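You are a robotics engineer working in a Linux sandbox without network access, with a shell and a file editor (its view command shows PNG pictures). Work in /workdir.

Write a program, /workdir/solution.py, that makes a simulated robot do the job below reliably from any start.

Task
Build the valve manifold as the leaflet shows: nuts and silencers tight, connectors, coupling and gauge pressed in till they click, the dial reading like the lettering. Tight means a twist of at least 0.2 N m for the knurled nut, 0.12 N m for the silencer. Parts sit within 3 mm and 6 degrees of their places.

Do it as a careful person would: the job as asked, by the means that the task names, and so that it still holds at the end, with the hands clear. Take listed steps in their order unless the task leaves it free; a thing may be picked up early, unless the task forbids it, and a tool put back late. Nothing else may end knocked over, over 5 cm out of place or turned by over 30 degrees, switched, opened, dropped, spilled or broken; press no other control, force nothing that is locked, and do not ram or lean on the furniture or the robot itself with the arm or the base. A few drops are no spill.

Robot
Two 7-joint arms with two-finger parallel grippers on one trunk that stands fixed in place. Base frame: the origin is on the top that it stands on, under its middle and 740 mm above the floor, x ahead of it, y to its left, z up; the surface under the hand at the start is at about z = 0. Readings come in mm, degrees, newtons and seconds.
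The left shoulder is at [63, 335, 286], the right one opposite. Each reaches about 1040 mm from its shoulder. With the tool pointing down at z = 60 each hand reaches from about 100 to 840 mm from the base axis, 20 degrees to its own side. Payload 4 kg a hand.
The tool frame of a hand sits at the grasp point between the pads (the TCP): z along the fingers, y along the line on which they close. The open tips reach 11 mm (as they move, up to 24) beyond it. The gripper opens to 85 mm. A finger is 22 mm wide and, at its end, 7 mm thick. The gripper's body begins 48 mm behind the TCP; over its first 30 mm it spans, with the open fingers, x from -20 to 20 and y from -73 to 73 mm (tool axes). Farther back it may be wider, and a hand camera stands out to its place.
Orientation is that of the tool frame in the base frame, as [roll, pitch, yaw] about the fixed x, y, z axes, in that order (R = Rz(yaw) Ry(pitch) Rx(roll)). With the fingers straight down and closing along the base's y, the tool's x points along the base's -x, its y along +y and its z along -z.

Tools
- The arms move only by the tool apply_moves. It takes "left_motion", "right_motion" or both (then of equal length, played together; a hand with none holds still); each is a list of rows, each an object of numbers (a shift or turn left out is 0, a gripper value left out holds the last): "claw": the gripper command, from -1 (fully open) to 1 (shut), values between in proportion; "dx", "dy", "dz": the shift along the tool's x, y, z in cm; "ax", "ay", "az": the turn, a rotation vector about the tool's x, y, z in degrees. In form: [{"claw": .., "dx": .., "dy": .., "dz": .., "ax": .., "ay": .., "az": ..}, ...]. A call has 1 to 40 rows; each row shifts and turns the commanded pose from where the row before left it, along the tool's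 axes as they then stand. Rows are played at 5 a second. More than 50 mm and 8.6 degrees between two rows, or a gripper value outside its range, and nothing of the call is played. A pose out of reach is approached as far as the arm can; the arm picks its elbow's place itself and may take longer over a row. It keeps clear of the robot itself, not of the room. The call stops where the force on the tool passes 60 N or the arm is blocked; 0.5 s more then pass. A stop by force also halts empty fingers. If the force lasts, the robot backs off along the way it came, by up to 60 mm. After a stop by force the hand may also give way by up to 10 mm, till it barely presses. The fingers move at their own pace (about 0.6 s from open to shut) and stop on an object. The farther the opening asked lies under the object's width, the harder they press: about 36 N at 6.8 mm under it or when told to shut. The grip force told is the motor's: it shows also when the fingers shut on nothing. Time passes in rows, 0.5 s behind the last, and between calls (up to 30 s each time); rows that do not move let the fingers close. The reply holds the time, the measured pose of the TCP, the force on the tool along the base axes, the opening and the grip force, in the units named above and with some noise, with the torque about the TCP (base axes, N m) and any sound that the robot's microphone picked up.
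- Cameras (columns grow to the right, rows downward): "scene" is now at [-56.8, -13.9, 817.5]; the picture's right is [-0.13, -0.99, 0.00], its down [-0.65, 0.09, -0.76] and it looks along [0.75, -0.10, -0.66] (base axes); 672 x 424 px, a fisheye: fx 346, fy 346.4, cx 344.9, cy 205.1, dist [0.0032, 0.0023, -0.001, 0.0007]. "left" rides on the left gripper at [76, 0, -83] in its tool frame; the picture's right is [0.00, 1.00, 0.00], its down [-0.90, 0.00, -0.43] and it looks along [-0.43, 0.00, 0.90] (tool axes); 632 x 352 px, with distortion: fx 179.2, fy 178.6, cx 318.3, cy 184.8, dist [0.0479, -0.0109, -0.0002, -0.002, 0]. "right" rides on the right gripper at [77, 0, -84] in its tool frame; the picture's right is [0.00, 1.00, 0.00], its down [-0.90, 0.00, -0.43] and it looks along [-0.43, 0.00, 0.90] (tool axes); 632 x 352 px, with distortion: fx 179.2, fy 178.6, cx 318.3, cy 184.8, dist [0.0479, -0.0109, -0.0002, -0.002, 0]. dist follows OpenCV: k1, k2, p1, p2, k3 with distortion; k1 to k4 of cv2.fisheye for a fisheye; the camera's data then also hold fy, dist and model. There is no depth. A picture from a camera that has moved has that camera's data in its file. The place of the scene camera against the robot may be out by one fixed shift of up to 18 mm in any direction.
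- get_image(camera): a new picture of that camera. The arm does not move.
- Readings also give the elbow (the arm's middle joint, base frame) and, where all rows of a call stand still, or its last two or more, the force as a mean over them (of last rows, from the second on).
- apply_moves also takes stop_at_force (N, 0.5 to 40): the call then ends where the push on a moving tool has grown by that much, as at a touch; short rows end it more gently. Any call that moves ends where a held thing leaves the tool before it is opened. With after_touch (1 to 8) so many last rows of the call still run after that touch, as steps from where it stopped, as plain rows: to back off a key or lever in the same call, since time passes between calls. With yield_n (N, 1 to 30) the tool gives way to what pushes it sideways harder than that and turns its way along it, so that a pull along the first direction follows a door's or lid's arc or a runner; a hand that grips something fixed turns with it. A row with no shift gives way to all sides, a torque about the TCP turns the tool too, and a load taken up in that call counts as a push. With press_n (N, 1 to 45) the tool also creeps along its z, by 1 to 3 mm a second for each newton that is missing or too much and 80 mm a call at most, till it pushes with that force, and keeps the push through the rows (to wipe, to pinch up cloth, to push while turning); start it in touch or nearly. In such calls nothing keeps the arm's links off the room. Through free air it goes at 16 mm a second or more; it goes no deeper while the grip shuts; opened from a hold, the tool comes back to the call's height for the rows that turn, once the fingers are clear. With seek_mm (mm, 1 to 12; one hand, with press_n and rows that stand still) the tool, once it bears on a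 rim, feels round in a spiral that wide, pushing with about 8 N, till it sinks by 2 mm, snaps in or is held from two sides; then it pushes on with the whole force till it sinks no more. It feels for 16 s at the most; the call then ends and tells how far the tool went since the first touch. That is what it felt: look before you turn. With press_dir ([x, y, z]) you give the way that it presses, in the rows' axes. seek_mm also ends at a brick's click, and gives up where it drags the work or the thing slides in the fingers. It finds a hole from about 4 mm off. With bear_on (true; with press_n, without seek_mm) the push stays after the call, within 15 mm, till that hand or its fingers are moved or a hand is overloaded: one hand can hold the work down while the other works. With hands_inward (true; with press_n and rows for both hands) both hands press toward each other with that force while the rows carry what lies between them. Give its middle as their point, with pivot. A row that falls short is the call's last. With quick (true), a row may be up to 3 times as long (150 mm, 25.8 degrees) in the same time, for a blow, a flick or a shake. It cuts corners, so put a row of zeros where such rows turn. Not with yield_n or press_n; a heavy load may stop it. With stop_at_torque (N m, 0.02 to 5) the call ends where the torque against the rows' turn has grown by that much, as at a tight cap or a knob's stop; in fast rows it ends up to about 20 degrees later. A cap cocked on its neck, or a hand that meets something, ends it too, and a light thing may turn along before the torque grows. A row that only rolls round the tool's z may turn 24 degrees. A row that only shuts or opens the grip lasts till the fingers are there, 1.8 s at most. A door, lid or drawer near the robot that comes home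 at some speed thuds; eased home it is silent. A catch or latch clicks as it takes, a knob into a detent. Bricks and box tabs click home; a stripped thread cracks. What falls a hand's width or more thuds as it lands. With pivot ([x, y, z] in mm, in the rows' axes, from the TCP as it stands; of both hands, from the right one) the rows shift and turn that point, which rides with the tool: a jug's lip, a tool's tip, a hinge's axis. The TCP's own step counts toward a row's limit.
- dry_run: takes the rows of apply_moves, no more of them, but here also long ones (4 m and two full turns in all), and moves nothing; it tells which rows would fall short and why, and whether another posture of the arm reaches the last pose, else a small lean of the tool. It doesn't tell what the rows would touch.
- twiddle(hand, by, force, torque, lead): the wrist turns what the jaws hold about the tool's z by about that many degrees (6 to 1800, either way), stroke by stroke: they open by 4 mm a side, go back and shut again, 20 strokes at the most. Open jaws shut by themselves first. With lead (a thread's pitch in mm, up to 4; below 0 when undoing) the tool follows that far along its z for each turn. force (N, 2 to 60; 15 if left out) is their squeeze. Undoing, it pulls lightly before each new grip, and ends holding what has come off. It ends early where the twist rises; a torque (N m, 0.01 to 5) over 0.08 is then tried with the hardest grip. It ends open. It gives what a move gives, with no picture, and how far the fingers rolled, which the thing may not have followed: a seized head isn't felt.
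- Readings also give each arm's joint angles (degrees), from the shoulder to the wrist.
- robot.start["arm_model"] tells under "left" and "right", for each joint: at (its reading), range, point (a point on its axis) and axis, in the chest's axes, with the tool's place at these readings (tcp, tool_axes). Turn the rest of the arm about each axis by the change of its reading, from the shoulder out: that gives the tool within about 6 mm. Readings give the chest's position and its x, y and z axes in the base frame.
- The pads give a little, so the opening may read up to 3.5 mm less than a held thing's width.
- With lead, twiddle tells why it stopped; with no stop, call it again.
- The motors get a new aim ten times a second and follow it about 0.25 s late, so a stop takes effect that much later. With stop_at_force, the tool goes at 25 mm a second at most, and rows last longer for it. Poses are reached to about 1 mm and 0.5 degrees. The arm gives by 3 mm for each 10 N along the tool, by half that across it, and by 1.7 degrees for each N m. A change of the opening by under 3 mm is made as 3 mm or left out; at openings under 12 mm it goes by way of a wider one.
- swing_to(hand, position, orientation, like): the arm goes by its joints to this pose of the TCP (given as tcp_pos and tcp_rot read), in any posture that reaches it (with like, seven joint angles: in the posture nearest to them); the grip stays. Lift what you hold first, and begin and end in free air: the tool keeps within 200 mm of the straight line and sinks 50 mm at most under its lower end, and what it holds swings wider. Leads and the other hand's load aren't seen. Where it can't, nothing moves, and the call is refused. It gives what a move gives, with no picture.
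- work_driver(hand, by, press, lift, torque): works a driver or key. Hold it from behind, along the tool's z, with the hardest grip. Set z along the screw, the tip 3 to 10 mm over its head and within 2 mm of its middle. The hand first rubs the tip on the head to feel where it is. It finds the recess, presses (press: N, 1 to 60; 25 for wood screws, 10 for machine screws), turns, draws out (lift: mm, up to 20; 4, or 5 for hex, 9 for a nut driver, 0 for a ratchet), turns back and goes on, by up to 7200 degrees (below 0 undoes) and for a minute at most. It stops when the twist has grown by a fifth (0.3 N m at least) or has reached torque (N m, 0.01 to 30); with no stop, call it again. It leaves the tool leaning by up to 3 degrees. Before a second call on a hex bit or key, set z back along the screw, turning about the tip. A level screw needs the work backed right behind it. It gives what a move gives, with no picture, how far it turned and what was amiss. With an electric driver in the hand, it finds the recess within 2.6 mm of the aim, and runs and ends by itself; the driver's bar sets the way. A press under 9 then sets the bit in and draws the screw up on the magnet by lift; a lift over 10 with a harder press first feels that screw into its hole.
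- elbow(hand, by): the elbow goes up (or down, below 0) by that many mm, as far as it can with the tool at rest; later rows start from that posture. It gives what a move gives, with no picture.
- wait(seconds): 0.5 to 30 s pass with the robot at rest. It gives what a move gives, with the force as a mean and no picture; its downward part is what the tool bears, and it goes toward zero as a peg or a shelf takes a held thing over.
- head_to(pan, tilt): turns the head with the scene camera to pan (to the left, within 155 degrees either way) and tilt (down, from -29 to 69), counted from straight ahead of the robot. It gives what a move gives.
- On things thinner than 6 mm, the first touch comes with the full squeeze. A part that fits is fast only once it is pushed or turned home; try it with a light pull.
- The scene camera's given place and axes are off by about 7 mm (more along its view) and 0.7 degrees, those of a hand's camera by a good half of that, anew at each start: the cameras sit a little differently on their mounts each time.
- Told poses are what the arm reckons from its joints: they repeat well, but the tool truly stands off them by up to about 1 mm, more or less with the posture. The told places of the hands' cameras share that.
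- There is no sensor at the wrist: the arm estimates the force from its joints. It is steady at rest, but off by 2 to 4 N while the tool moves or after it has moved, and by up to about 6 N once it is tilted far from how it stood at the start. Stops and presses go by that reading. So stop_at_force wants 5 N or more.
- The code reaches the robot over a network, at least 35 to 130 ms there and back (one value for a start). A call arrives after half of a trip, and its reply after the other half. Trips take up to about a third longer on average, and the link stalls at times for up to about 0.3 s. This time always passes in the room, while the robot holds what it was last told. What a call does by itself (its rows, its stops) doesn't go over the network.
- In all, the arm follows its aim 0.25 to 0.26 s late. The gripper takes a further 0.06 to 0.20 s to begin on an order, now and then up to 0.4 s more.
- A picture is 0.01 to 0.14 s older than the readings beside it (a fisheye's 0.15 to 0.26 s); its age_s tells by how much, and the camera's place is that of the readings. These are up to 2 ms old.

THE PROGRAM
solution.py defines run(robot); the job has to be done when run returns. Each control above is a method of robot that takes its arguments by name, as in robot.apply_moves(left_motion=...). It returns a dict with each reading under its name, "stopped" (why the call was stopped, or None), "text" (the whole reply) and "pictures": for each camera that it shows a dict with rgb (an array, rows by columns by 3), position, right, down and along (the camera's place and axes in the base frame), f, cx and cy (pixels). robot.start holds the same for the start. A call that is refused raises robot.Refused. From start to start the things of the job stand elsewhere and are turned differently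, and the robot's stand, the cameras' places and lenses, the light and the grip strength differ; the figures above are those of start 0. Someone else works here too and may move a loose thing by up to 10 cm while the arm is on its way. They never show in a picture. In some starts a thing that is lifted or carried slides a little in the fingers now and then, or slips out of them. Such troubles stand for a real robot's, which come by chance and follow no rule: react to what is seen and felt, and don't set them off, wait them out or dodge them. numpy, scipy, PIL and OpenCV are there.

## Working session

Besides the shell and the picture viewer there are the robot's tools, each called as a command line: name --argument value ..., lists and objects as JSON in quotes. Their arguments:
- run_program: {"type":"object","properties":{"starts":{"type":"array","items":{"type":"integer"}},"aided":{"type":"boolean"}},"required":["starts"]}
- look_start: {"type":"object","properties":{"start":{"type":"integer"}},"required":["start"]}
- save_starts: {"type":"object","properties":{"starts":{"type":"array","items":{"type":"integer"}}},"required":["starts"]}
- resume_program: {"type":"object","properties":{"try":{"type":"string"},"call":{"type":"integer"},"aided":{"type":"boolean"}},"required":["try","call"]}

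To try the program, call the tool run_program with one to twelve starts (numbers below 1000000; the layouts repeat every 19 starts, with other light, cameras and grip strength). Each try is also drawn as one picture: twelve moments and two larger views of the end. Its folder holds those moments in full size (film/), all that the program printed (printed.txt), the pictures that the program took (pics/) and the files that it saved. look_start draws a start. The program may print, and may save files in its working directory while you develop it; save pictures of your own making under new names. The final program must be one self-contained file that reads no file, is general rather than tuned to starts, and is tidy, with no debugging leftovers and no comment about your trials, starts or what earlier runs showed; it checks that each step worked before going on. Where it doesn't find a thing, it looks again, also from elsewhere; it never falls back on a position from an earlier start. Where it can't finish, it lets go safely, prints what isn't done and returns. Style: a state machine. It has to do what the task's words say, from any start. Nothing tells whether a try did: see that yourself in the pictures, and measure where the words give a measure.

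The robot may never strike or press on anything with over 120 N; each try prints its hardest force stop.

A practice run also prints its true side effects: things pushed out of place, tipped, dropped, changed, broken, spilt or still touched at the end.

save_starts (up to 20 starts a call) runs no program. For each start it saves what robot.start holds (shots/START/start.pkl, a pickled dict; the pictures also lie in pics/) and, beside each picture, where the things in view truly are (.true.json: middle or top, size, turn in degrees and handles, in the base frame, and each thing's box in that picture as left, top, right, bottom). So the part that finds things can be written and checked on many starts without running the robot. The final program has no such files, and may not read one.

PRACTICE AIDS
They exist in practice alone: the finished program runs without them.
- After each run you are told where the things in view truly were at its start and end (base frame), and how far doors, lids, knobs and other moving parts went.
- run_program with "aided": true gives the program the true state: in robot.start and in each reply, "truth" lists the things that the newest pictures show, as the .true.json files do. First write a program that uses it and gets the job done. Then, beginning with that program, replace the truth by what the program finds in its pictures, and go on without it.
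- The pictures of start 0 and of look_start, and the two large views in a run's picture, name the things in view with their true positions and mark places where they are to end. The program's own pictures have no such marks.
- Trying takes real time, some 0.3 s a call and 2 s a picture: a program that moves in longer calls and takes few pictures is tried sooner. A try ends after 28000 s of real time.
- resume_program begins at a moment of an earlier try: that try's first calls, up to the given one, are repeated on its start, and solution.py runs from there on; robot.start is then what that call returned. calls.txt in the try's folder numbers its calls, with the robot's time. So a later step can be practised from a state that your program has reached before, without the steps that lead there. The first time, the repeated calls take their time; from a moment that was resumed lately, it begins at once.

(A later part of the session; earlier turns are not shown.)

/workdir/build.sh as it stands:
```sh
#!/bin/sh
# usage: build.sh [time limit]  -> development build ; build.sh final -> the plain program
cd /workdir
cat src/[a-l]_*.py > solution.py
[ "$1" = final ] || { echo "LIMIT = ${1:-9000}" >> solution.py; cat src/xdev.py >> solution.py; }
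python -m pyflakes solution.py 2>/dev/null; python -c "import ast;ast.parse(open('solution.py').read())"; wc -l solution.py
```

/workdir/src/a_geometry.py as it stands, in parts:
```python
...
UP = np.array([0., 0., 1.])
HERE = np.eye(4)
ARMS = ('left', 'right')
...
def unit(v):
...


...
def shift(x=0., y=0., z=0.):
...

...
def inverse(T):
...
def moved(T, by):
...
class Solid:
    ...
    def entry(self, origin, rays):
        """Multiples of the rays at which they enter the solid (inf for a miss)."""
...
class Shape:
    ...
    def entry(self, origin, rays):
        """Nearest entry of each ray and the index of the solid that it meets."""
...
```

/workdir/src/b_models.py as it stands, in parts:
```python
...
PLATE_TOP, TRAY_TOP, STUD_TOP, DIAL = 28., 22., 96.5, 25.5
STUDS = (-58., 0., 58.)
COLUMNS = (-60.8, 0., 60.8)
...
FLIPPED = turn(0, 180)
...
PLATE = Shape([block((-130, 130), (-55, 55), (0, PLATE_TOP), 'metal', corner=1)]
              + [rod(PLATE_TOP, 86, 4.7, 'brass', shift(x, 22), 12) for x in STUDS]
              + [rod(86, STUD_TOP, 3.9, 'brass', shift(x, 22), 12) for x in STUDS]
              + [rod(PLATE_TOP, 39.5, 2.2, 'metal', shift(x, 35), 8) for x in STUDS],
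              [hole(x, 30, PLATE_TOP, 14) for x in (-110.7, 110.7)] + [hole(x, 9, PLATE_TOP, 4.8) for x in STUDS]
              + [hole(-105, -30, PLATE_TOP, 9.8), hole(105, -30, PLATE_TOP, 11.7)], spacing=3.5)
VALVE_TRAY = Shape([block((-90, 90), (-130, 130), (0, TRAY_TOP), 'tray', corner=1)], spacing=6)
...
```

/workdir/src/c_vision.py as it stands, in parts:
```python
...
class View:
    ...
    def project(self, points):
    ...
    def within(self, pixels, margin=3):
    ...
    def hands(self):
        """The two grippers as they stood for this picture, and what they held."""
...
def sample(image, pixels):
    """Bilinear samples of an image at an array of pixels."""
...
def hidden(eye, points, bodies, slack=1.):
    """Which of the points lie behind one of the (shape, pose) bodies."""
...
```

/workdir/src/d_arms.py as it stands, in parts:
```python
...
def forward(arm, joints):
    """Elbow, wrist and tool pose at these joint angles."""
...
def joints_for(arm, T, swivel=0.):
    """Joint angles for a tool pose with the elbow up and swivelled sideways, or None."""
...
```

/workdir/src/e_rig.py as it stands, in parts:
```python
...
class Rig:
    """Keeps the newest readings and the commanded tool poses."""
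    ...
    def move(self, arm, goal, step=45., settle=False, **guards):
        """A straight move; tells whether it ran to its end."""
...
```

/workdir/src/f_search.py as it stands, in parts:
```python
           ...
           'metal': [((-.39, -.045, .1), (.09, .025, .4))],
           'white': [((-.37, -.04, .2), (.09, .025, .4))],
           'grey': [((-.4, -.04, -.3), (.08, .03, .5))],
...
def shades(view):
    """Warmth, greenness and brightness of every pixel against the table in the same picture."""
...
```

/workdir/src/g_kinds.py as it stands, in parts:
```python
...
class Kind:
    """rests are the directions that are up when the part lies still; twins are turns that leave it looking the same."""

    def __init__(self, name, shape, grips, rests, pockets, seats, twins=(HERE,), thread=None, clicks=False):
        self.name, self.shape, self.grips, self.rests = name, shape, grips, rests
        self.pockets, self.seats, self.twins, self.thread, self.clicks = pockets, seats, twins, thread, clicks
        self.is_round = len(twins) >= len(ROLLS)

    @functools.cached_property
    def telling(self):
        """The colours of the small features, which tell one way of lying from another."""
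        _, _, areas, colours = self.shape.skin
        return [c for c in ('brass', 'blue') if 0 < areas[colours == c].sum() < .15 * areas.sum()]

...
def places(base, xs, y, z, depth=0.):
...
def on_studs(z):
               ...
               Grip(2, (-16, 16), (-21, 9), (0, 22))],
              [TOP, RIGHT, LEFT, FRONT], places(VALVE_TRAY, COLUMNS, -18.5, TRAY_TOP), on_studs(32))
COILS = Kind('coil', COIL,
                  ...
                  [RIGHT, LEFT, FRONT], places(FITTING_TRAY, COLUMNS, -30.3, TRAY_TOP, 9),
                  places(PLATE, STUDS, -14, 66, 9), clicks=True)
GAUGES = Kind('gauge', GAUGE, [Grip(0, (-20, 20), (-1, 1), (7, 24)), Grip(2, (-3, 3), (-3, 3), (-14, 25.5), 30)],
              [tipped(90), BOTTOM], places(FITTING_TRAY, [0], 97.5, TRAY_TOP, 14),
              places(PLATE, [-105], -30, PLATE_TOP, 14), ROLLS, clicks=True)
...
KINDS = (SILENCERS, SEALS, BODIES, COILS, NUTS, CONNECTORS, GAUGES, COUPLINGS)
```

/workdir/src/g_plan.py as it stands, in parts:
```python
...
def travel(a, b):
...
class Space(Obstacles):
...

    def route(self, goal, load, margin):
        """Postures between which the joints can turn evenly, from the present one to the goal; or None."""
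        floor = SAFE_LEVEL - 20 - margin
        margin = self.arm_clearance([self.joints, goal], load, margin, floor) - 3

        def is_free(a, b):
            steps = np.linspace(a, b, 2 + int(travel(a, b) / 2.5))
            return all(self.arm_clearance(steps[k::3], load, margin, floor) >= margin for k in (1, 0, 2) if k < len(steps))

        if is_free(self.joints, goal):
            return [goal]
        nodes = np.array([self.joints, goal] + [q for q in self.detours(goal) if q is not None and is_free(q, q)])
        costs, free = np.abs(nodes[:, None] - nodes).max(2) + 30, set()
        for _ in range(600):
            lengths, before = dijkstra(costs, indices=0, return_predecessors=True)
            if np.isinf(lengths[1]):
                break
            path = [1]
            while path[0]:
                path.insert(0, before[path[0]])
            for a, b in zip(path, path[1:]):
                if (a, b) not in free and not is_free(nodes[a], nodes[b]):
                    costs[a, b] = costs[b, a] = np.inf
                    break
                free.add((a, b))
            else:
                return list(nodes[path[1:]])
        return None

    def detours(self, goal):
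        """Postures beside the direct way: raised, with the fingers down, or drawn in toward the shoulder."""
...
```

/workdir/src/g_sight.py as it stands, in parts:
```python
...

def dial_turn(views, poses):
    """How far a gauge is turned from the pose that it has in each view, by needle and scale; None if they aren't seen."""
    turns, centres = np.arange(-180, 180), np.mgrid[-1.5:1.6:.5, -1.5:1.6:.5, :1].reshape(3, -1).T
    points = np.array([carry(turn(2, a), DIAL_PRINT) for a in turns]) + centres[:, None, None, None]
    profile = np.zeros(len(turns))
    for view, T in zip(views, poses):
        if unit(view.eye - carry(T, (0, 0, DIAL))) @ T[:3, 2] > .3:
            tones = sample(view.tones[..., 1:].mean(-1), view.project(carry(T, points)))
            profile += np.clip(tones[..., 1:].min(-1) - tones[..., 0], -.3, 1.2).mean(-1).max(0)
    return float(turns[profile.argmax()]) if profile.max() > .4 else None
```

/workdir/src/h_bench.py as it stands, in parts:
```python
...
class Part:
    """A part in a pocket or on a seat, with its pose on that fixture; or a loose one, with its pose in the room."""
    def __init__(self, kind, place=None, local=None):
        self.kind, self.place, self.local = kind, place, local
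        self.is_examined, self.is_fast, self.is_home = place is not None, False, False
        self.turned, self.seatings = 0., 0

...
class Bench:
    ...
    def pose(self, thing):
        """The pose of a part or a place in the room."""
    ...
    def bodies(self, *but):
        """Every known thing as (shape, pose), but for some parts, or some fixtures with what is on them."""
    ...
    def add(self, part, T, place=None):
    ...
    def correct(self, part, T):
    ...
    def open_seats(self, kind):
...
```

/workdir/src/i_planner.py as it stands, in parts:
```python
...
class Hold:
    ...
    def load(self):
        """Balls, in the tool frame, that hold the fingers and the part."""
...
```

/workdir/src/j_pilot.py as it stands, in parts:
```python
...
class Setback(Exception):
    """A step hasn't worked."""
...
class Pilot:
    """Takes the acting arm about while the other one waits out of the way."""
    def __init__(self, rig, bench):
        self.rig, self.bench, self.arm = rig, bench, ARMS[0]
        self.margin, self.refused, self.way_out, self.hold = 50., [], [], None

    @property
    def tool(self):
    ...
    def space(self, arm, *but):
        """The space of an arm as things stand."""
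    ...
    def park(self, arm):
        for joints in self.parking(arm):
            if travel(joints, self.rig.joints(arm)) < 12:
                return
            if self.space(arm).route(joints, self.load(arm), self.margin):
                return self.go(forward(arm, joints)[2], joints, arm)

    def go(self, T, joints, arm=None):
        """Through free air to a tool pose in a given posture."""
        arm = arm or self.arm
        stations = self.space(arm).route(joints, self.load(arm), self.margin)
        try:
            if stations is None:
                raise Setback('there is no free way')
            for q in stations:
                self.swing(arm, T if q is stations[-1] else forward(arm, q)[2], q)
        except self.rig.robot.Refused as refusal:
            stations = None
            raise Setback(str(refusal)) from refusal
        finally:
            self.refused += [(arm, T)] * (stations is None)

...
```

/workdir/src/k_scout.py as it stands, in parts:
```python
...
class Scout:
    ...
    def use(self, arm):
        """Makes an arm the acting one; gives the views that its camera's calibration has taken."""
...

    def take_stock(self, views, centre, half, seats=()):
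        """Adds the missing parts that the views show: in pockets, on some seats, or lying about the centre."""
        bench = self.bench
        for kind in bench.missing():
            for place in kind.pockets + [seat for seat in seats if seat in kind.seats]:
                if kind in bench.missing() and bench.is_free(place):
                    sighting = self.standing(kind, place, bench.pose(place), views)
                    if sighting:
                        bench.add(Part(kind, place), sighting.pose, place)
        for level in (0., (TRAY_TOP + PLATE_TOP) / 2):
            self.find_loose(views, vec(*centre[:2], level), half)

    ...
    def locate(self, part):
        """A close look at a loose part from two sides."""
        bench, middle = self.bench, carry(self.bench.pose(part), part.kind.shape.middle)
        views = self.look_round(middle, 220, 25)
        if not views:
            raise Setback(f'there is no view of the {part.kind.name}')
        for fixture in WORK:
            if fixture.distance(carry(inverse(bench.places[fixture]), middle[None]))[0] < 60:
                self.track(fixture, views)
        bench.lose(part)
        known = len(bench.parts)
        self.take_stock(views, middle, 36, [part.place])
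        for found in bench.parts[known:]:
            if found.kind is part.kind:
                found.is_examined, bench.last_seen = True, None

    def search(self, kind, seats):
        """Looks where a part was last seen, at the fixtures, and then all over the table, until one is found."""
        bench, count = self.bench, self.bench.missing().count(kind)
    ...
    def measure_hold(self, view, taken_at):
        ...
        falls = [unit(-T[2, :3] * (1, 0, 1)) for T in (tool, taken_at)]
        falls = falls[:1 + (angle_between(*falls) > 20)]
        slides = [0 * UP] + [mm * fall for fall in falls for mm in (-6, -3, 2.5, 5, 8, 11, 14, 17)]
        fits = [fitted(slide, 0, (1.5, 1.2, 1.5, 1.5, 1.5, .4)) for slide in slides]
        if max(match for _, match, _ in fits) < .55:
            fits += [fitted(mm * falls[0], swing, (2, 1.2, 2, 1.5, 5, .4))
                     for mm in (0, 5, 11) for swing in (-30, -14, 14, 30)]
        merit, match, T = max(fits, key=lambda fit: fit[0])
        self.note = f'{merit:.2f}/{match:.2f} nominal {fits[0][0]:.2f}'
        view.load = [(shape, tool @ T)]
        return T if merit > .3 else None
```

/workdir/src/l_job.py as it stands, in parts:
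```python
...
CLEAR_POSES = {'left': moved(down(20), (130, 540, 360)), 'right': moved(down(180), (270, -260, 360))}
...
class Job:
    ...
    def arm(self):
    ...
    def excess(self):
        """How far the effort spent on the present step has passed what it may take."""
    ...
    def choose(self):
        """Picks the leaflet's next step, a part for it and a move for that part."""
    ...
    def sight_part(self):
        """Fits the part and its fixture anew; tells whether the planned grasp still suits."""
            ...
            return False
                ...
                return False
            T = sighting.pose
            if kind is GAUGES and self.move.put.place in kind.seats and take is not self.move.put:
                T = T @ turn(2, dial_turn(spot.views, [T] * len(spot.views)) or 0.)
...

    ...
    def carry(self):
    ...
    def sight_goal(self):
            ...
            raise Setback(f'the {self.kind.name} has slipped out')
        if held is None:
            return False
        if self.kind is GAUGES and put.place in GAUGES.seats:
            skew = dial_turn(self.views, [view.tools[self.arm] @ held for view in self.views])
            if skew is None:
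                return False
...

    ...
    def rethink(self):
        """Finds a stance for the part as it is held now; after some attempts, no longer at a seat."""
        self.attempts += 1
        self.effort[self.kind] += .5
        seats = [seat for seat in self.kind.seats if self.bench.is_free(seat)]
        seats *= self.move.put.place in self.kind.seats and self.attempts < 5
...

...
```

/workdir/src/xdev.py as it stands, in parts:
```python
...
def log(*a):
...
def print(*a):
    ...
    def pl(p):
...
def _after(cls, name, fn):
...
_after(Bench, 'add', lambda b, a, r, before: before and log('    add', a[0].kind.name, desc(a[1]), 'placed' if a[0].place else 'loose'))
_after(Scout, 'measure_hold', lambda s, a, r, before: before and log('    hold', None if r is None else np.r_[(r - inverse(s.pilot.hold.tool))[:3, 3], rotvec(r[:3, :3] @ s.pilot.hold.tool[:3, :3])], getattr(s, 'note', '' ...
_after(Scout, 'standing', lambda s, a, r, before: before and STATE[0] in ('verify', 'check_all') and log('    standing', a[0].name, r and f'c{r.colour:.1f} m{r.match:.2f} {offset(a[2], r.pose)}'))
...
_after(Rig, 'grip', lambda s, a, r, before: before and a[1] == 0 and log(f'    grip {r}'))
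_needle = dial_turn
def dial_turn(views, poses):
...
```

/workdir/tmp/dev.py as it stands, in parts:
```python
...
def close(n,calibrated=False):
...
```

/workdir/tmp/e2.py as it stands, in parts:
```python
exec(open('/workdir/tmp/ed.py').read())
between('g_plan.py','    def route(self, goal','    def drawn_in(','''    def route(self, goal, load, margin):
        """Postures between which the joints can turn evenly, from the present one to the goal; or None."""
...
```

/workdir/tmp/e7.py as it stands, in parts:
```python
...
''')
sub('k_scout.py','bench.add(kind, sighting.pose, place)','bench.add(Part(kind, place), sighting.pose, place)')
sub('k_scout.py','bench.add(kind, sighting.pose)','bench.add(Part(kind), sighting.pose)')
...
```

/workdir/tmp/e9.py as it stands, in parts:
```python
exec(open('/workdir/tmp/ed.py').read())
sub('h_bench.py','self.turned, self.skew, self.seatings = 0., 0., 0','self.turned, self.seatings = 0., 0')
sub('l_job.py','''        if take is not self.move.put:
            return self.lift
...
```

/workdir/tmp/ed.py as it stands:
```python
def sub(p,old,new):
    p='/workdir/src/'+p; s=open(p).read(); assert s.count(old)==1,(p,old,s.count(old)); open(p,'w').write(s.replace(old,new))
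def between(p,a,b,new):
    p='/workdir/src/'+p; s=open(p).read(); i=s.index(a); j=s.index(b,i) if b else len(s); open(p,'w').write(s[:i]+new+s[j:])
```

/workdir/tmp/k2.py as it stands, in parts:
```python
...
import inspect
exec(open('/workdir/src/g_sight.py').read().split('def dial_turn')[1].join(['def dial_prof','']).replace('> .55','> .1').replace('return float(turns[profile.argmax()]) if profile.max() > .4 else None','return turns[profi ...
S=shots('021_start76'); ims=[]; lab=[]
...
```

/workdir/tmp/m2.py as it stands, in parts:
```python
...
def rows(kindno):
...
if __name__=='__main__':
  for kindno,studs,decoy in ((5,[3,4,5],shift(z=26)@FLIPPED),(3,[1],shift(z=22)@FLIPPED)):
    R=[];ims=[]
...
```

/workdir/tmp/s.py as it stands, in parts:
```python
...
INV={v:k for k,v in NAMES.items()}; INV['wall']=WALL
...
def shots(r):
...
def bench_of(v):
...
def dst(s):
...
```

View /workdir/tmp/m.png

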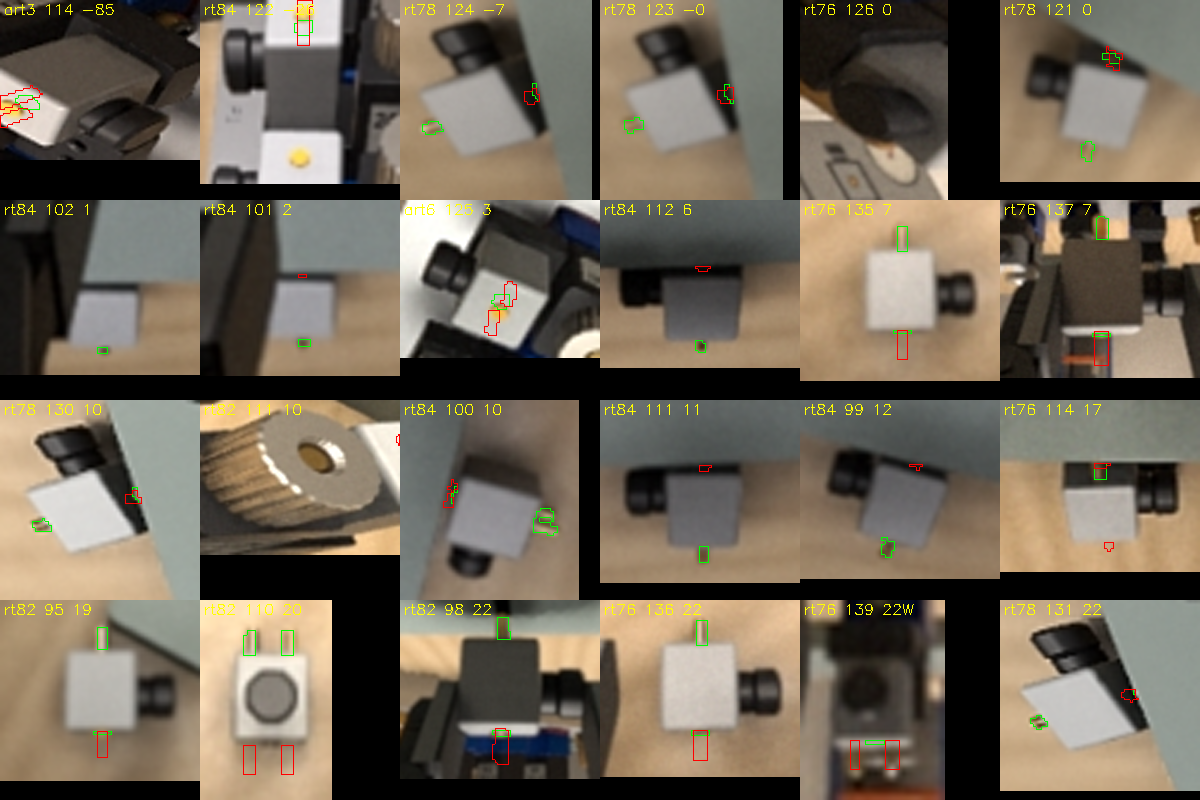

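```bash
cd /workdir; sed -i 's/(3,\[1\],shift(z=22)/(2,[1],shift(z=22)/' tmp/m2.py; python tmp/m2.py | tail -4; cat > tmp/k3.py <<'E'
exec(open('/workdir/tmp/s.py').read())
for run in ('021_start82','021_start84','021_start78','021_start76','019_start6','019_start3'):
    S=shots(run); rows=[]
    for i in range(len(S)):
        v=S[i]
        if v.camera=='scene': continue
        b=bench_of(v)
        for q in b.parts:
            if q.kind is GAUGES and not q.place:
                T=b.pose(q); c=carry(T,(0,0,DIAL)); f=unit(v.eye-c)@T[:3,2]
                P=carry(T,np.array([(x,y,DIAL+.5) for x in (-8,0,8) for y in (-8,0,8)]))
                if f>.3 and np.linalg.norm(v.eye-c)<400 and v.within(v.project(P)).all() and not hidden(v.eye,P,b.bodies(q)+v.hands()).any():
                    rows.append((i,np.median(sample(shades(v),v.project(P)),0).round(2)))
    print(run,rows[:8])
E
python tmp/k3.py
```

```text
2 loose 4 [-10.  -0.  47.  75.] [-7. -3. 23. 54.]
2 hand 36 [45. 49. 50. 53. 56. 61. 61. 65.] [55. 67. 76. 82.]
2 placed 113 [ 0.  7. 18. 24. 25. 26. 27. 28.] [30. 33. 45. 48.]
[]
021_start82 [(126, array([ 0.03, -0.02, -0.43], dtype=float32)), (127, array([ 0.11, -0.  , -0.56], dtype=float32)), (133, array([ 0.02, -0.02, -0.41], dtype=float32)), (134, array([ 0.11, -0.01, -0.56], dtype=float32)), (140, array([ 0.03, -0.02, -0.43], dtype=float32)), (141, array([ 0.12, -0.  , -0.56], dtype=float32)), (147, array([ 0.03, -0.02, -0.39], dtype=float32)), (148, array([ 0.11, -0.  , -0.54], dtype=float32))]
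021_start84 []
021_start78 []
021_start76 []
019_start6 []
019_start3 []
```

```bash
cd /workdir; python - <<'E'
exec(open('tmp/ed.py').read())
sub('f_search.py',"'white': [((-.37, -.04, .2), (.09, .025, .4))],","'white': [((-.37, -.04, .2), (.09, .025, .4)), ((0, -.02, -.45), (.15, .025, .3))],")
sub('g_kinds.py','''    """rests are the directions that are up when the part lies still; twins are turns that leave it looking the same."""

    def __init__(self, name, shape, grips, rests, pockets, seats, twins=(HERE,), thread=None, clicks=False):
        self.name, self.shape, self.grips, self.rests = name, shape, grips, rests
''','''    """rests are the directions that are up when the part lies still.

    twins are turns that leave it the same; decoy is one that leaves it the same but for its pins.
    """

    def __init__(self, name, shape, grips, rests, pockets, seats, twins=(HERE,), thread=None, clicks=False, decoy=None):
        self.name, self.shape, self.grips, self.rests, self.decoy = name, shape, grips, rests, decoy
''')
sub('g_kinds.py',"places(VALVE_TRAY, COLUMNS, -18.5, TRAY_TOP), on_studs(32))","places(VALVE_TRAY, COLUMNS, -18.5, TRAY_TOP), on_studs(32),\n              decoy=shift(z=22) @ FLIPPED)")
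sub('g_kinds.py',"places(PLATE, STUDS, -14, 66, 9), clicks=True)","places(PLATE, STUDS, -14, 66, 9), clicks=True, decoy=shift(z=26) @ FLIPPED)")
sub('g_sight.py','''def dial_turn(views, poses):''','''def pins_lead(view, shape, poses, bodies):
    """By how much more a shape's pins stand out from what is around them in the first of two poses than in the second."""
    pixels = np.concatenate([view.project(carry(T, shape.corners)) for T in poses])
    low, high = (pixels.min(0) - 6).astype(int), (pixels.max(0) + 7).astype(int)
    if not view.within(np.array([low, high]), 0).all():
        return 0.
    y, x = np.mgrid[low[1]:high[1], low[0]:high[0]]
    rays, masks = view.rays(np.c_[x.ravel(), y.ravel()]), []
    for T in poses:
        t, index = shape.entry(carry(inverse(T), view.eye), rays @ T[:3, :3])
        mask = np.isfinite(t) & np.array([solid.radius < 5.5 for solid in shape.solids])[index]
        mask[mask] = ~hidden(view.eye, view.eye + rays[mask] * t[mask, None], bodies)
        masks.append(np.uint8(mask.reshape(x.shape)))
    scale = view.focal[0] / np.linalg.norm(view.eye - carry(poses[0], shape.middle))
    apart = cv2.distanceTransform(1 - (masks[0] | masks[1]), cv2.DIST_L2, 3)
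    around = np.argwhere((apart > 1.2 + .5 * scale) & (apart < 3.5 + 1.5 * scale))
    colours, lead = shades(view)[y, x] * (1, 1.5, .35), 0.
    for sign, own, rival in ((1, *masks), (-1, *masks[::-1])):
        for pixel in np.argwhere(own > cv2.dilate(rival, np.ones((3, 3)))):
            near = around[np.argsort(np.linalg.norm(around - pixel, axis=1))[:40]]
            contrast = np.percentile(np.linalg.norm(colours[tuple(near.T)] - colours[tuple(pixel)], axis=1), 15)
            lead += sign * np.clip(contrast / .09 - 1, -1, 1.5)
    return lead / scale ** 2 * min(scale, 1.5)


def dial_turn(views, poses):''')
sub('h_bench.py','self.turned, self.seatings = 0., 0','self.turned, self.seatings, self.faith = 0., 0, 15.')
sub('k_scout.py','''    def take_stock(self''','''    def right_way_up(self, part, T, view):
        """The pose, or its decoy once the views of the part's pins speak for that on the whole."""
        if part.kind.decoy is None:
            return T
        poses, hands = (T, T @ part.kind.decoy), view.hands()[:len(ARMS)]
        faith = part.faith + pins_lead(view, part.kind.shape, poses, self.bench.bodies(part) + hands)
        part.faith = abs(faith)
        return poses[faith < 0]

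    def take_stock(self''')
sub('k_scout.py','''                found.is_examined, bench.last_seen = True, None
''','''                found.is_examined, bench.last_seen = True, None
                for view in views:
                    bench.correct(found, self.right_way_up(found, bench.pose(found), view))
''')
sub('k_scout.py',"""        self.note = f'{merit:.2f}/{match:.2f} nominal {fits[0][0]:.2f}'
""","")
sub('l_job.py','''            T = sighting.pose
            if kind is GAUGES''','''            T = self.scout.right_way_up(part, sighting.pose, self.views[-1])
            if kind is GAUGES''')
sub('l_job.py','''        if held is None:
            return False
''','''        if held is None:
            return False
        tool = self.views[-1].tools[self.arm]
        held = inverse(tool) @ self.scout.right_way_up(self.part, tool @ held, self.views[-1])
''')
sub('l_job.py','''        self.attempts += 1
        if not self.rig.move(''','''        self.attempts += 1
        self.rig.move(self.arm, moved(self.pilot.tool, 1.5 * UP), settle=True)
        if not self.rig.move(''')
sub('xdev.py',"getattr(s, 'note', ''), ","")
sub('xdev.py',"_needle = dial_turn","""_after(Scout, 'right_way_up', lambda s, a, r, before: before and a[0].kind.decoy is not None and log(f'    faith{a[0].faith:.0f}' + ' FLIP' * (r is not a[1])))
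_needle = dial_turn""")
E
grep -n "loose" runs/021_*/log.txt | grep -i body; grep -n "def flat_pose\|def gap\|def offset" -A8 src/a_geometry.py | head -40
```

```text
runs/021_start78/log.txt:426:    add valve body p[281.  294.1  41.7] yaw112.1 tilt106.6 loose
runs/021_start78/log.txt:433:    add valve body p[284.7 282.1  21.7] yaw-66.2 tilt0.0 loose
50:def flat_pose(x, y, yaw, z=0.):
51-    return shift(x, y, z) @ turn(2, yaw)
52-
53-
54-def inverse(T):
55-    return pose(-T[:3, :3].T @ T[:3, 3], T[:3, :3].T)
56-
57-
58-def carry(T, points):
--
75:def offset(A, B):
76-    """The six numbers that nudge A into B."""
77-    D = inverse(A) @ B
78-    return np.r_[D[:3, 3], rotvec(D[:3, :3])]
79-
80-
81-def moved(T, by):
82-    return shift(*by) @ T
83-
--
101:def gap(A, B):
102-    """Distance and angle between two poses."""
103-    d = offset(A, B)
104-    return float(np.linalg.norm(d[:3])), float(np.linalg.norm(d[3:]))
105-
106-
107-def blend(A, B, t):
108-    R = A[:3, :3] @ rotation(t * rotvec(A[:3, :3].T @ B[:3, :3]))
109-    return pose(A[:3, 3] + t * (B[:3, 3] - A[:3, 3]), R)
```

```bash
cd /workdir; sed -n 395,470p runs/021_start78/log.txt | cut -c1-200
```

```text
    refit plate m0.85 d[ 0.1 -0.2 -0. ]
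    c442 apply_moves {'stop_at_force': 7.0} z57.9 F[-1.9, 1.4, 1.4] w51.9 stop:stopped in row 18 (left hand): the force on the tool changed by as muc heard:None 
    feel short1.8 miss[ 0.  -0.4] h-0.0
[911s c442] release valve body left
    add valve body p[325.6  95.4  31.9] yaw-24.5 tilt0.0 placed
    look #75 left
[915s c447] verify valve body left
    refit plate m0.78 d[ 0.3  0.  -0.1]
    standing valve body c1.7 m0.90 [-0.2 -0.2 -2.3  0.3 -0.3  0.2]
  -> HOME
[915s c447] choose valve body left
  PLAN left c33 w52 seat | lean0v sl0 op14 arc(0, 168) at[308. 345.  22.] | lean0v sl0 op14 arc(0, 168) at[379.  71.  32.] cpu2
[915s c447] approach valve body left
    look #76 left
    refit parts m0.97 d[-0.1 -0.1 -0. ]
    part c1.8 m0.98 [-0.1  0.  -0.   0.   0.  -0.1]
    look #77 left
    refit parts m0.87 d[ 0.1 -0.   0. ]
    part c-1.4 m0.43 [-0.1  0.  -0.   0.   0.  -0. ]
[928s c455] choose valve body left
[928s c455] examine valve body left
    look #78 left
    look #79 left
    refit parts m0.80 d[-0.1  0.2 -0.1]
[939s c462] choose valve body left
[939s c462] search valve body left
    look #80 left
    look #81 left
    refit parts m0.94 d[ 0.1 -0.1  0.1]
    identify valve body c1.7 m0.93 M2.89 p[284.8 282.2  21.7] yaw-67.4 tilt0.0
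    identify valve body c1.9 m0.67 M3.24 p[281.  294.1  41.7] yaw112.1 tilt106.6
    add valve body p[281.  294.1  41.7] yaw112.1 tilt106.6 loose
[951s c469] choose valve body left
[951s c469] examine valve body left
    look #82 left
    look #83 left
    refit parts m0.90 d[0.1 0.1 0. ]
    identify valve body c2.1 m0.80 M3.16 p[284.7 282.1  21.7] yaw-66.2 tilt0.0
    add valve body p[284.7 282.1  21.7] yaw-66.2 tilt0.0 loose
[968s c476] choose valve body left
  PLAN left c34 w32 seat | lean30v sl0 op14 arc(0, 168) at[285. 282.  22.] | lean30v sl0 op14 arc(0, 168) at[379.  71.  32.] cpu3
[968s c476] approach valve body left
    look #84 left
    part c2.0 m0.71 [ 0.2  0.1 -0.  -0.  -0.  -0.8]
    look #85 left
    part c1.8 m0.59 [ 0.1 -0.  -0.   0.  -0.  -0.7]
    identify valve body c1.9 m0.63 M2.47 p[284.8 282.6  21.7] yaw-69.9 tilt0.0
[981s c483] grasp valve body left
    feel short-0.5 miss[-0.1 -0.4] 
    grip 32.1
[988s c486] lift valve body left
[992s c489] carry valve body left
    look #86 left
    hold [ 0.1  0.  -0.2  0.2  1.  -0. ] 1.31/0.91 nominal 1.31 
    refit plate m0.73 d[0.  0.6 0. ]
[996s c492] insert valve body left
    look #87 left
    hold [ 0.2  0.  -0.   0.2  0.3 -0. ] 1.31/0.89 nominal 1.31 
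    refit plate m0.71 d[-0.   0.1  0. ]
    seek plate m0.69 d[0.  0.1 0. ]
    refit plate m0.69 d[-0.  0.  0.]
    c497 apply_moves {'stop_at_force': 7.0} z60.1 F[-3.1, 2.3, 2.1] w32.1 stop:stopped in row 18 (left hand): the force on the tool changed by as muc heard:None 
    feel short2.8 miss[-0.2 -0.2] h0.3
[1004s c497] release valve body left
    add valve body p[379.   71.8  31.9] yaw-24.5 tilt0.0 placed
    look #88 left
[1008s c502] verify valve body left
    refit plate m0.66 d[0.1 0.1 0. ]
    seek plate m0.56 d[ 0.4 -1.1  0.2]
    refit plate m0.63 d[-0.3  0.8 -0.2]
    standing valve body c2.0 m0.94 [ 0.2 -0.4 -1.2  0.1  0.3 -0.8]
  -> HOME
[1008s c502] choose valve body left
  PLAN left c17 w30 seat | lean0^ sl0 op14 arc(0, 168) at[425. 301.  22.] | lean0v sl0 op14 arc(0, 168) at[379.  72.  54.] cpu3
[1008s c502] approach coil left
    look #89 left
```

```bash
cd /workdir; cat > tmp/p4.py <<'E'
exec(open('/workdir/tmp/s.py').read())
KEEP={**pickle.load(open('/workdir/tmp/partsa.pkl','rb')),**pickle.load(open('/workdir/tmp/partsb.pkl','rb'))}
CL=pickle.load(open('/workdir/tmp/close.pkl','rb'))
def world(n):
    b=Bench(); b.places={INV[k]:T for k,T in CL[n]['places'].items()}
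    for k,base,T in KEEP[n]:
        kind=KINDS[k]; pl=[p for p in kind.pockets if base and np.allclose(p.local,T)]
        q=Part(kind,pl[0] if pl else None,T if pl or not base else b.places[INV[base]]@T); q.is_examined=True; b.parts.append(q)
    return b
class Dry:
    class robot:
        class Refused(Exception): pass
    def __init__(s):
        s.q={a:joints_for(a,T) for a,T in CLEAR_POSES.items()}; s.w={a:85. for a in ARMS}; s.way=0
    def joints(s,a): return s.q[a]
    def tool(s,a): return forward(a,s.q[a])[2]
    def width(s,a): return s.w[a]
    def swing(s,a,T,q): s.way+=travel(s.q[a],q); s.q[a]=q; return True
    def grip(s,a,w): s.w[a]=w
    limbs=Rig.limbs
def job(b):
    j=Job.__new__(Job); j.rig,j.bench=Dry(),b; j.pilot=Pilot(j.rig,b); j.scout=Scout(j.pilot); j.effort=collections.Counter(); j.is_checked=True; j.pilot.margin=18.
    j.scout.calibrated=set(ARMS); j.pilot.park('right'); j.pilot.park('left'); return j
def play(n,b,verbose=False):
    j=job(b); t00=time.time(); moves=0
    while True:
        t=time.time(); r=j.choose(); t=time.time()-t
        if r!=j.approach:
            if r==j.finish and j.excess()<=0: break
            print(n,j.kind.name,r.__name__,f'{t:.0f}s',[(b.pose(p)[:3,3].round(),b.pose(p)[2,:3].round(2)) for p in b.parts if p.kind is j.kind and not p.is_home],flush=True)
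            for s in b.open_seats(j.kind):
                b.parts=[p for p in b.parts if p.kind is not j.kind or p.is_home]; q=Part(j.kind,s,s.local); q.is_home=True; b.parts.append(q)
            continue
        m,p=j.move,j.part; put=m.put; where='seat' if put.place in j.kind.seats else 'pocket' if put.place.base else 'table' if m.take.opening else 'drag'; moves+=1
        if verbose or where in('table','drag') or m.cost>110 or t>15: print(n,j.kind.name[:5],where,m.arm[0],f'c{m.cost:.0f} w{put.hold.width:.0f}',dst(m.take),'|',dst(put),f'{t:.0f}s',flush=True)
        try:
            j.scout.use(m.arm); j.rig.grip(m.arm,m.take.opening); j.pilot.go(m.take.empty.top,m.take.empty.joints)
            b.parts.remove(p); j.rig.q[m.arm]=m.take.loaded.joints; j.pilot.hold=m.take.hold
            try: j.pilot.go(put.loaded.top,put.loaded.joints)
            except Setback: b.parts.append(p); j.pilot.hold=None; raise Setback('carry')
        except Setback as e: print(n,j.kind.name,'SETBACK',e,flush=True); continue
        j.pilot.hold=None; j.rig.q[m.arm]=put.empty.joints
        b.add(p,b.pose(put.place) if put.place.base else put.pose,put.place.base and put.place)
        p.is_home=where=='seat' and (not j.kind.thread or put.hold.is_straight)
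        if p.is_home: j.pilot.refused.clear()
    print(n,'total',round(time.time()-t00),'moves',moves,'way',round(j.rig.way),flush=True)
if __name__=='__main__':
    for n in map(int,sys.argv[2:]): play(n,world(n),sys.argv[1]=='v')
E
export OMP_NUM_THREADS=1 OPENBLAS_NUM_THREADS=1; (timeout 570 python tmp/p4.py q 0 1 2 3 4 5 6 7 8 9 > tmp/p4a.txt 2>&1 &); timeout 570 python tmp/p4.py q 10 11 12 13 14 15 16 17 18 > tmp/p4b.txt 2>&1; cat tmp/p4a.txt tmp/p4b.txt | sed 's/ arc(0, 168)//g' | cut -c1-190
```

```text
0 silen table l c105 w23 lean18^ sl0 op14 at[ 468. -297.   13.] | lean18^ sl0 op14 at[312. -13.  13.] 42s
0 silencer SETBACK carry
0 silencer SETBACK carry
0 silen table r c82 w23 lean3v sl0 op14 at[ 508. -472.   13.] | lean3v sl0 op14 at[227.   0.  13.] 9s
0 conne table r c82 w38 lean30v sl0 op14 at[ 184. -383.   12.] | lean30v sl0 op14 at[229.  -1.  12.] 4s
0 total 141 moves 31 way 6735
1 silen table l c164 w44 lean32^ sl12 op14 at[ 199. -452.   13.] | lean12^ sl12 op14 at[360.  53.  13.] 13s
1 knurl seat l c23 w25 lean15v sl0 op14 at[ 173. -349.   22.] | lean15v sl0 op14 at[227.  54.  86.] 17s
1 total 78 moves 26 way 3582
2 silen table l c90 w23 lean27v sl1 op14 at[ 136. -334.   14.] | lean27v sl0 op14 at[207. -80.  13.] 27s
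2 silen table l c181 w44 lean12v sl12 op14 at[ 433. -198.   13.] | lean12v sl12 op14 at[207. -80.  13.] 25s
2 valve seat l c32 w52 lean0v sl0 op14 at[318. 285.  22.] | lean0v sl0 op14 at[274. 119.  32.] 15s
2 conne table r c69 w38 lean1v sl1 op14 at[ 312. -180.   12.] | lean0v sl0 op14 at[ 289. -101.   12.] 8s
2 coupl table r c80 w19 lean15v sl15 op14 at[ 230. -424.    9.] | lean0^ sl0 op14 at[295. -97.   9.] 10s
2 total 150 moves 27 way 5050
3 silen table r c107 w23 lean6^ sl3 op14 at[ 418. -405.   25.] | lean18v sl0 op14 at[373. -68.  13.] 20s
3 gauge table r c34 w40 lean0^ sl0 op14 at[ 480. -569.   20.] | lean0^ sl0 op14 at[ 423. -185.   20.] 4s
3 total 91 moves 25 way 3921
4 silen table r c187 w44 lean12v sl12 op14 at[181. -54.  13.] | lean12v sl12 op14 at[ 248. -227.   13.] 6s
4 coupl table r c109 w37 lean0v sl0 op14 at[171. 196.   9.] | lean0^ sl0 op14 at[ 423. -125.    9.] 11s
4 total 79 moves 24 way 6167
10 silen table l c94 w23 lean3v sl0 op14 at[374.  91.  13.] | lean15v sl15 op14 at[ 332. -207.   13.] 14s
10 valve seat l c27 w52 lean0^ sl0 op14 at[674. 550.  22.] | lean0^ sl0 op14 at[353. 280.  32.] 17s
10 conne table l c140 w36 lean15^ sl0 op14 at[98.  3. 12.] | lean15^ sl0 op14 at[ 111. -147.   12.] 35s
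10 conne drag l c103 w0 lean30^ sl0 op0 arcNone at[79. 30. 12.] | lean30^ sl0 op0 arcNone at[101.  -9.  12.] 5s
10 conne table l c141 w36 lean15^ sl0 op10 at[101.  -9.  12.] | lean15^ sl0 op14 at[ 116. -150.   12.] 24s
10 total 179 moves 27 way 6592
11 silen table l c139 w44 lean12^ sl12 op14 at[395.  12.  13.] | lean12^ sl12 op14 at[453. 392.  13.] 24s
11 knurl seat l c22 w25 lean0v sl0 op14 at[115.  83.  22.] | lean0^ sl0 op14 arc[0, 168] at[366. 258.  86.] 16s
11 conne table r c67 w38 lean0v sl0 op14 at[ 239. -100.   12.] | lean0^ sl0 op14 at[ 341. -211.   12.] 6s
11 total 120 moves 24 way 5577
12 silen table l c156 w23 lean38v sl21 op10 at[354.  88.  14.] | lean33v sl0 op14 at[408. 153.  13.] 19s
12 conne table l c104 w36 lean0v sl0 op14 at[290. 163.  12.] | lean0v sl0 op14 at[419. 171.  12.] 34s
12 total 138 moves 25 way 4644
13 silen table l c105 w23 lean5^ sl3 op14 at[ 306. -107.   13.] | lean15^ sl15 op14 at[ 188. -247.   13.] 50s
13 silen table l c178 w44 lean32^ sl12 op14 at[390.  45.  13.] | lean32^ sl12 op14 at[ 188. -247.   13.] 22s
```

```bash
cd /workdir; python - <<'E'
exec(open('tmp/ed.py').read())
sub('g_plan.py','''    def route(self, goal, load, margin):
        """Postures between which the joints can turn evenly, from the present one to the goal; or None."""
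''','''    def route(self, goal, load, margin, trail=()):
        """Postures between which the joints can turn evenly, from the present one to the goal; or None."""
''')
sub('g_plan.py','''        nodes = np.array([self.joints, goal] + [q for q in self.detours(goal) if q is not None and is_free(q, q)])
''','''        nodes = [q for q in (*trail, *self.detours(goal)) if q is not None and is_free(q, q)]
        nodes = np.array([self.joints, goal] + nodes)
''')
sub('j_pilot.py','''self.hold = 50., [], [], None
''','''self.hold = 50., [], [], None
        self.trails = {arm: collections.deque(maxlen=8) for arm in ARMS}
''')
sub('j_pilot.py','''            if self.space(arm).route(joints, self.load(arm), self.margin):
''','''            if self.route(arm, joints):
''')
sub('j_pilot.py','''    def go(self, T, joints, arm=None):''','''    def route(self, arm, joints):
        return self.space(arm).route(joints, self.load(arm), self.margin, self.trails[arm])

    def go(self, T, joints, arm=None):''')
sub('j_pilot.py','''        stations = self.space(arm).route(joints, self.load(arm), self.margin)
''','''        stations = self.route(arm, joints)
''')
sub('j_pilot.py','''            for q in stations:
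''','''            for q in stations:
                self.trails[arm].append(self.rig.joints(arm))
''')
E
./build.sh 3600; export OMP_NUM_THREADS=1 OPENBLAS_NUM_THREADS=1; nohup python tmp/p4.py q 0 5 6 7 8 9 > tmp/p4a.txt 2>&1 & 
cd /workdir; OMP_NUM_THREADS=1 nohup python tmp/p4.py q 13 14 15 16 17 18 > tmp/p4b.txt 2>&1 &
```

```text
2759 solution.py
```

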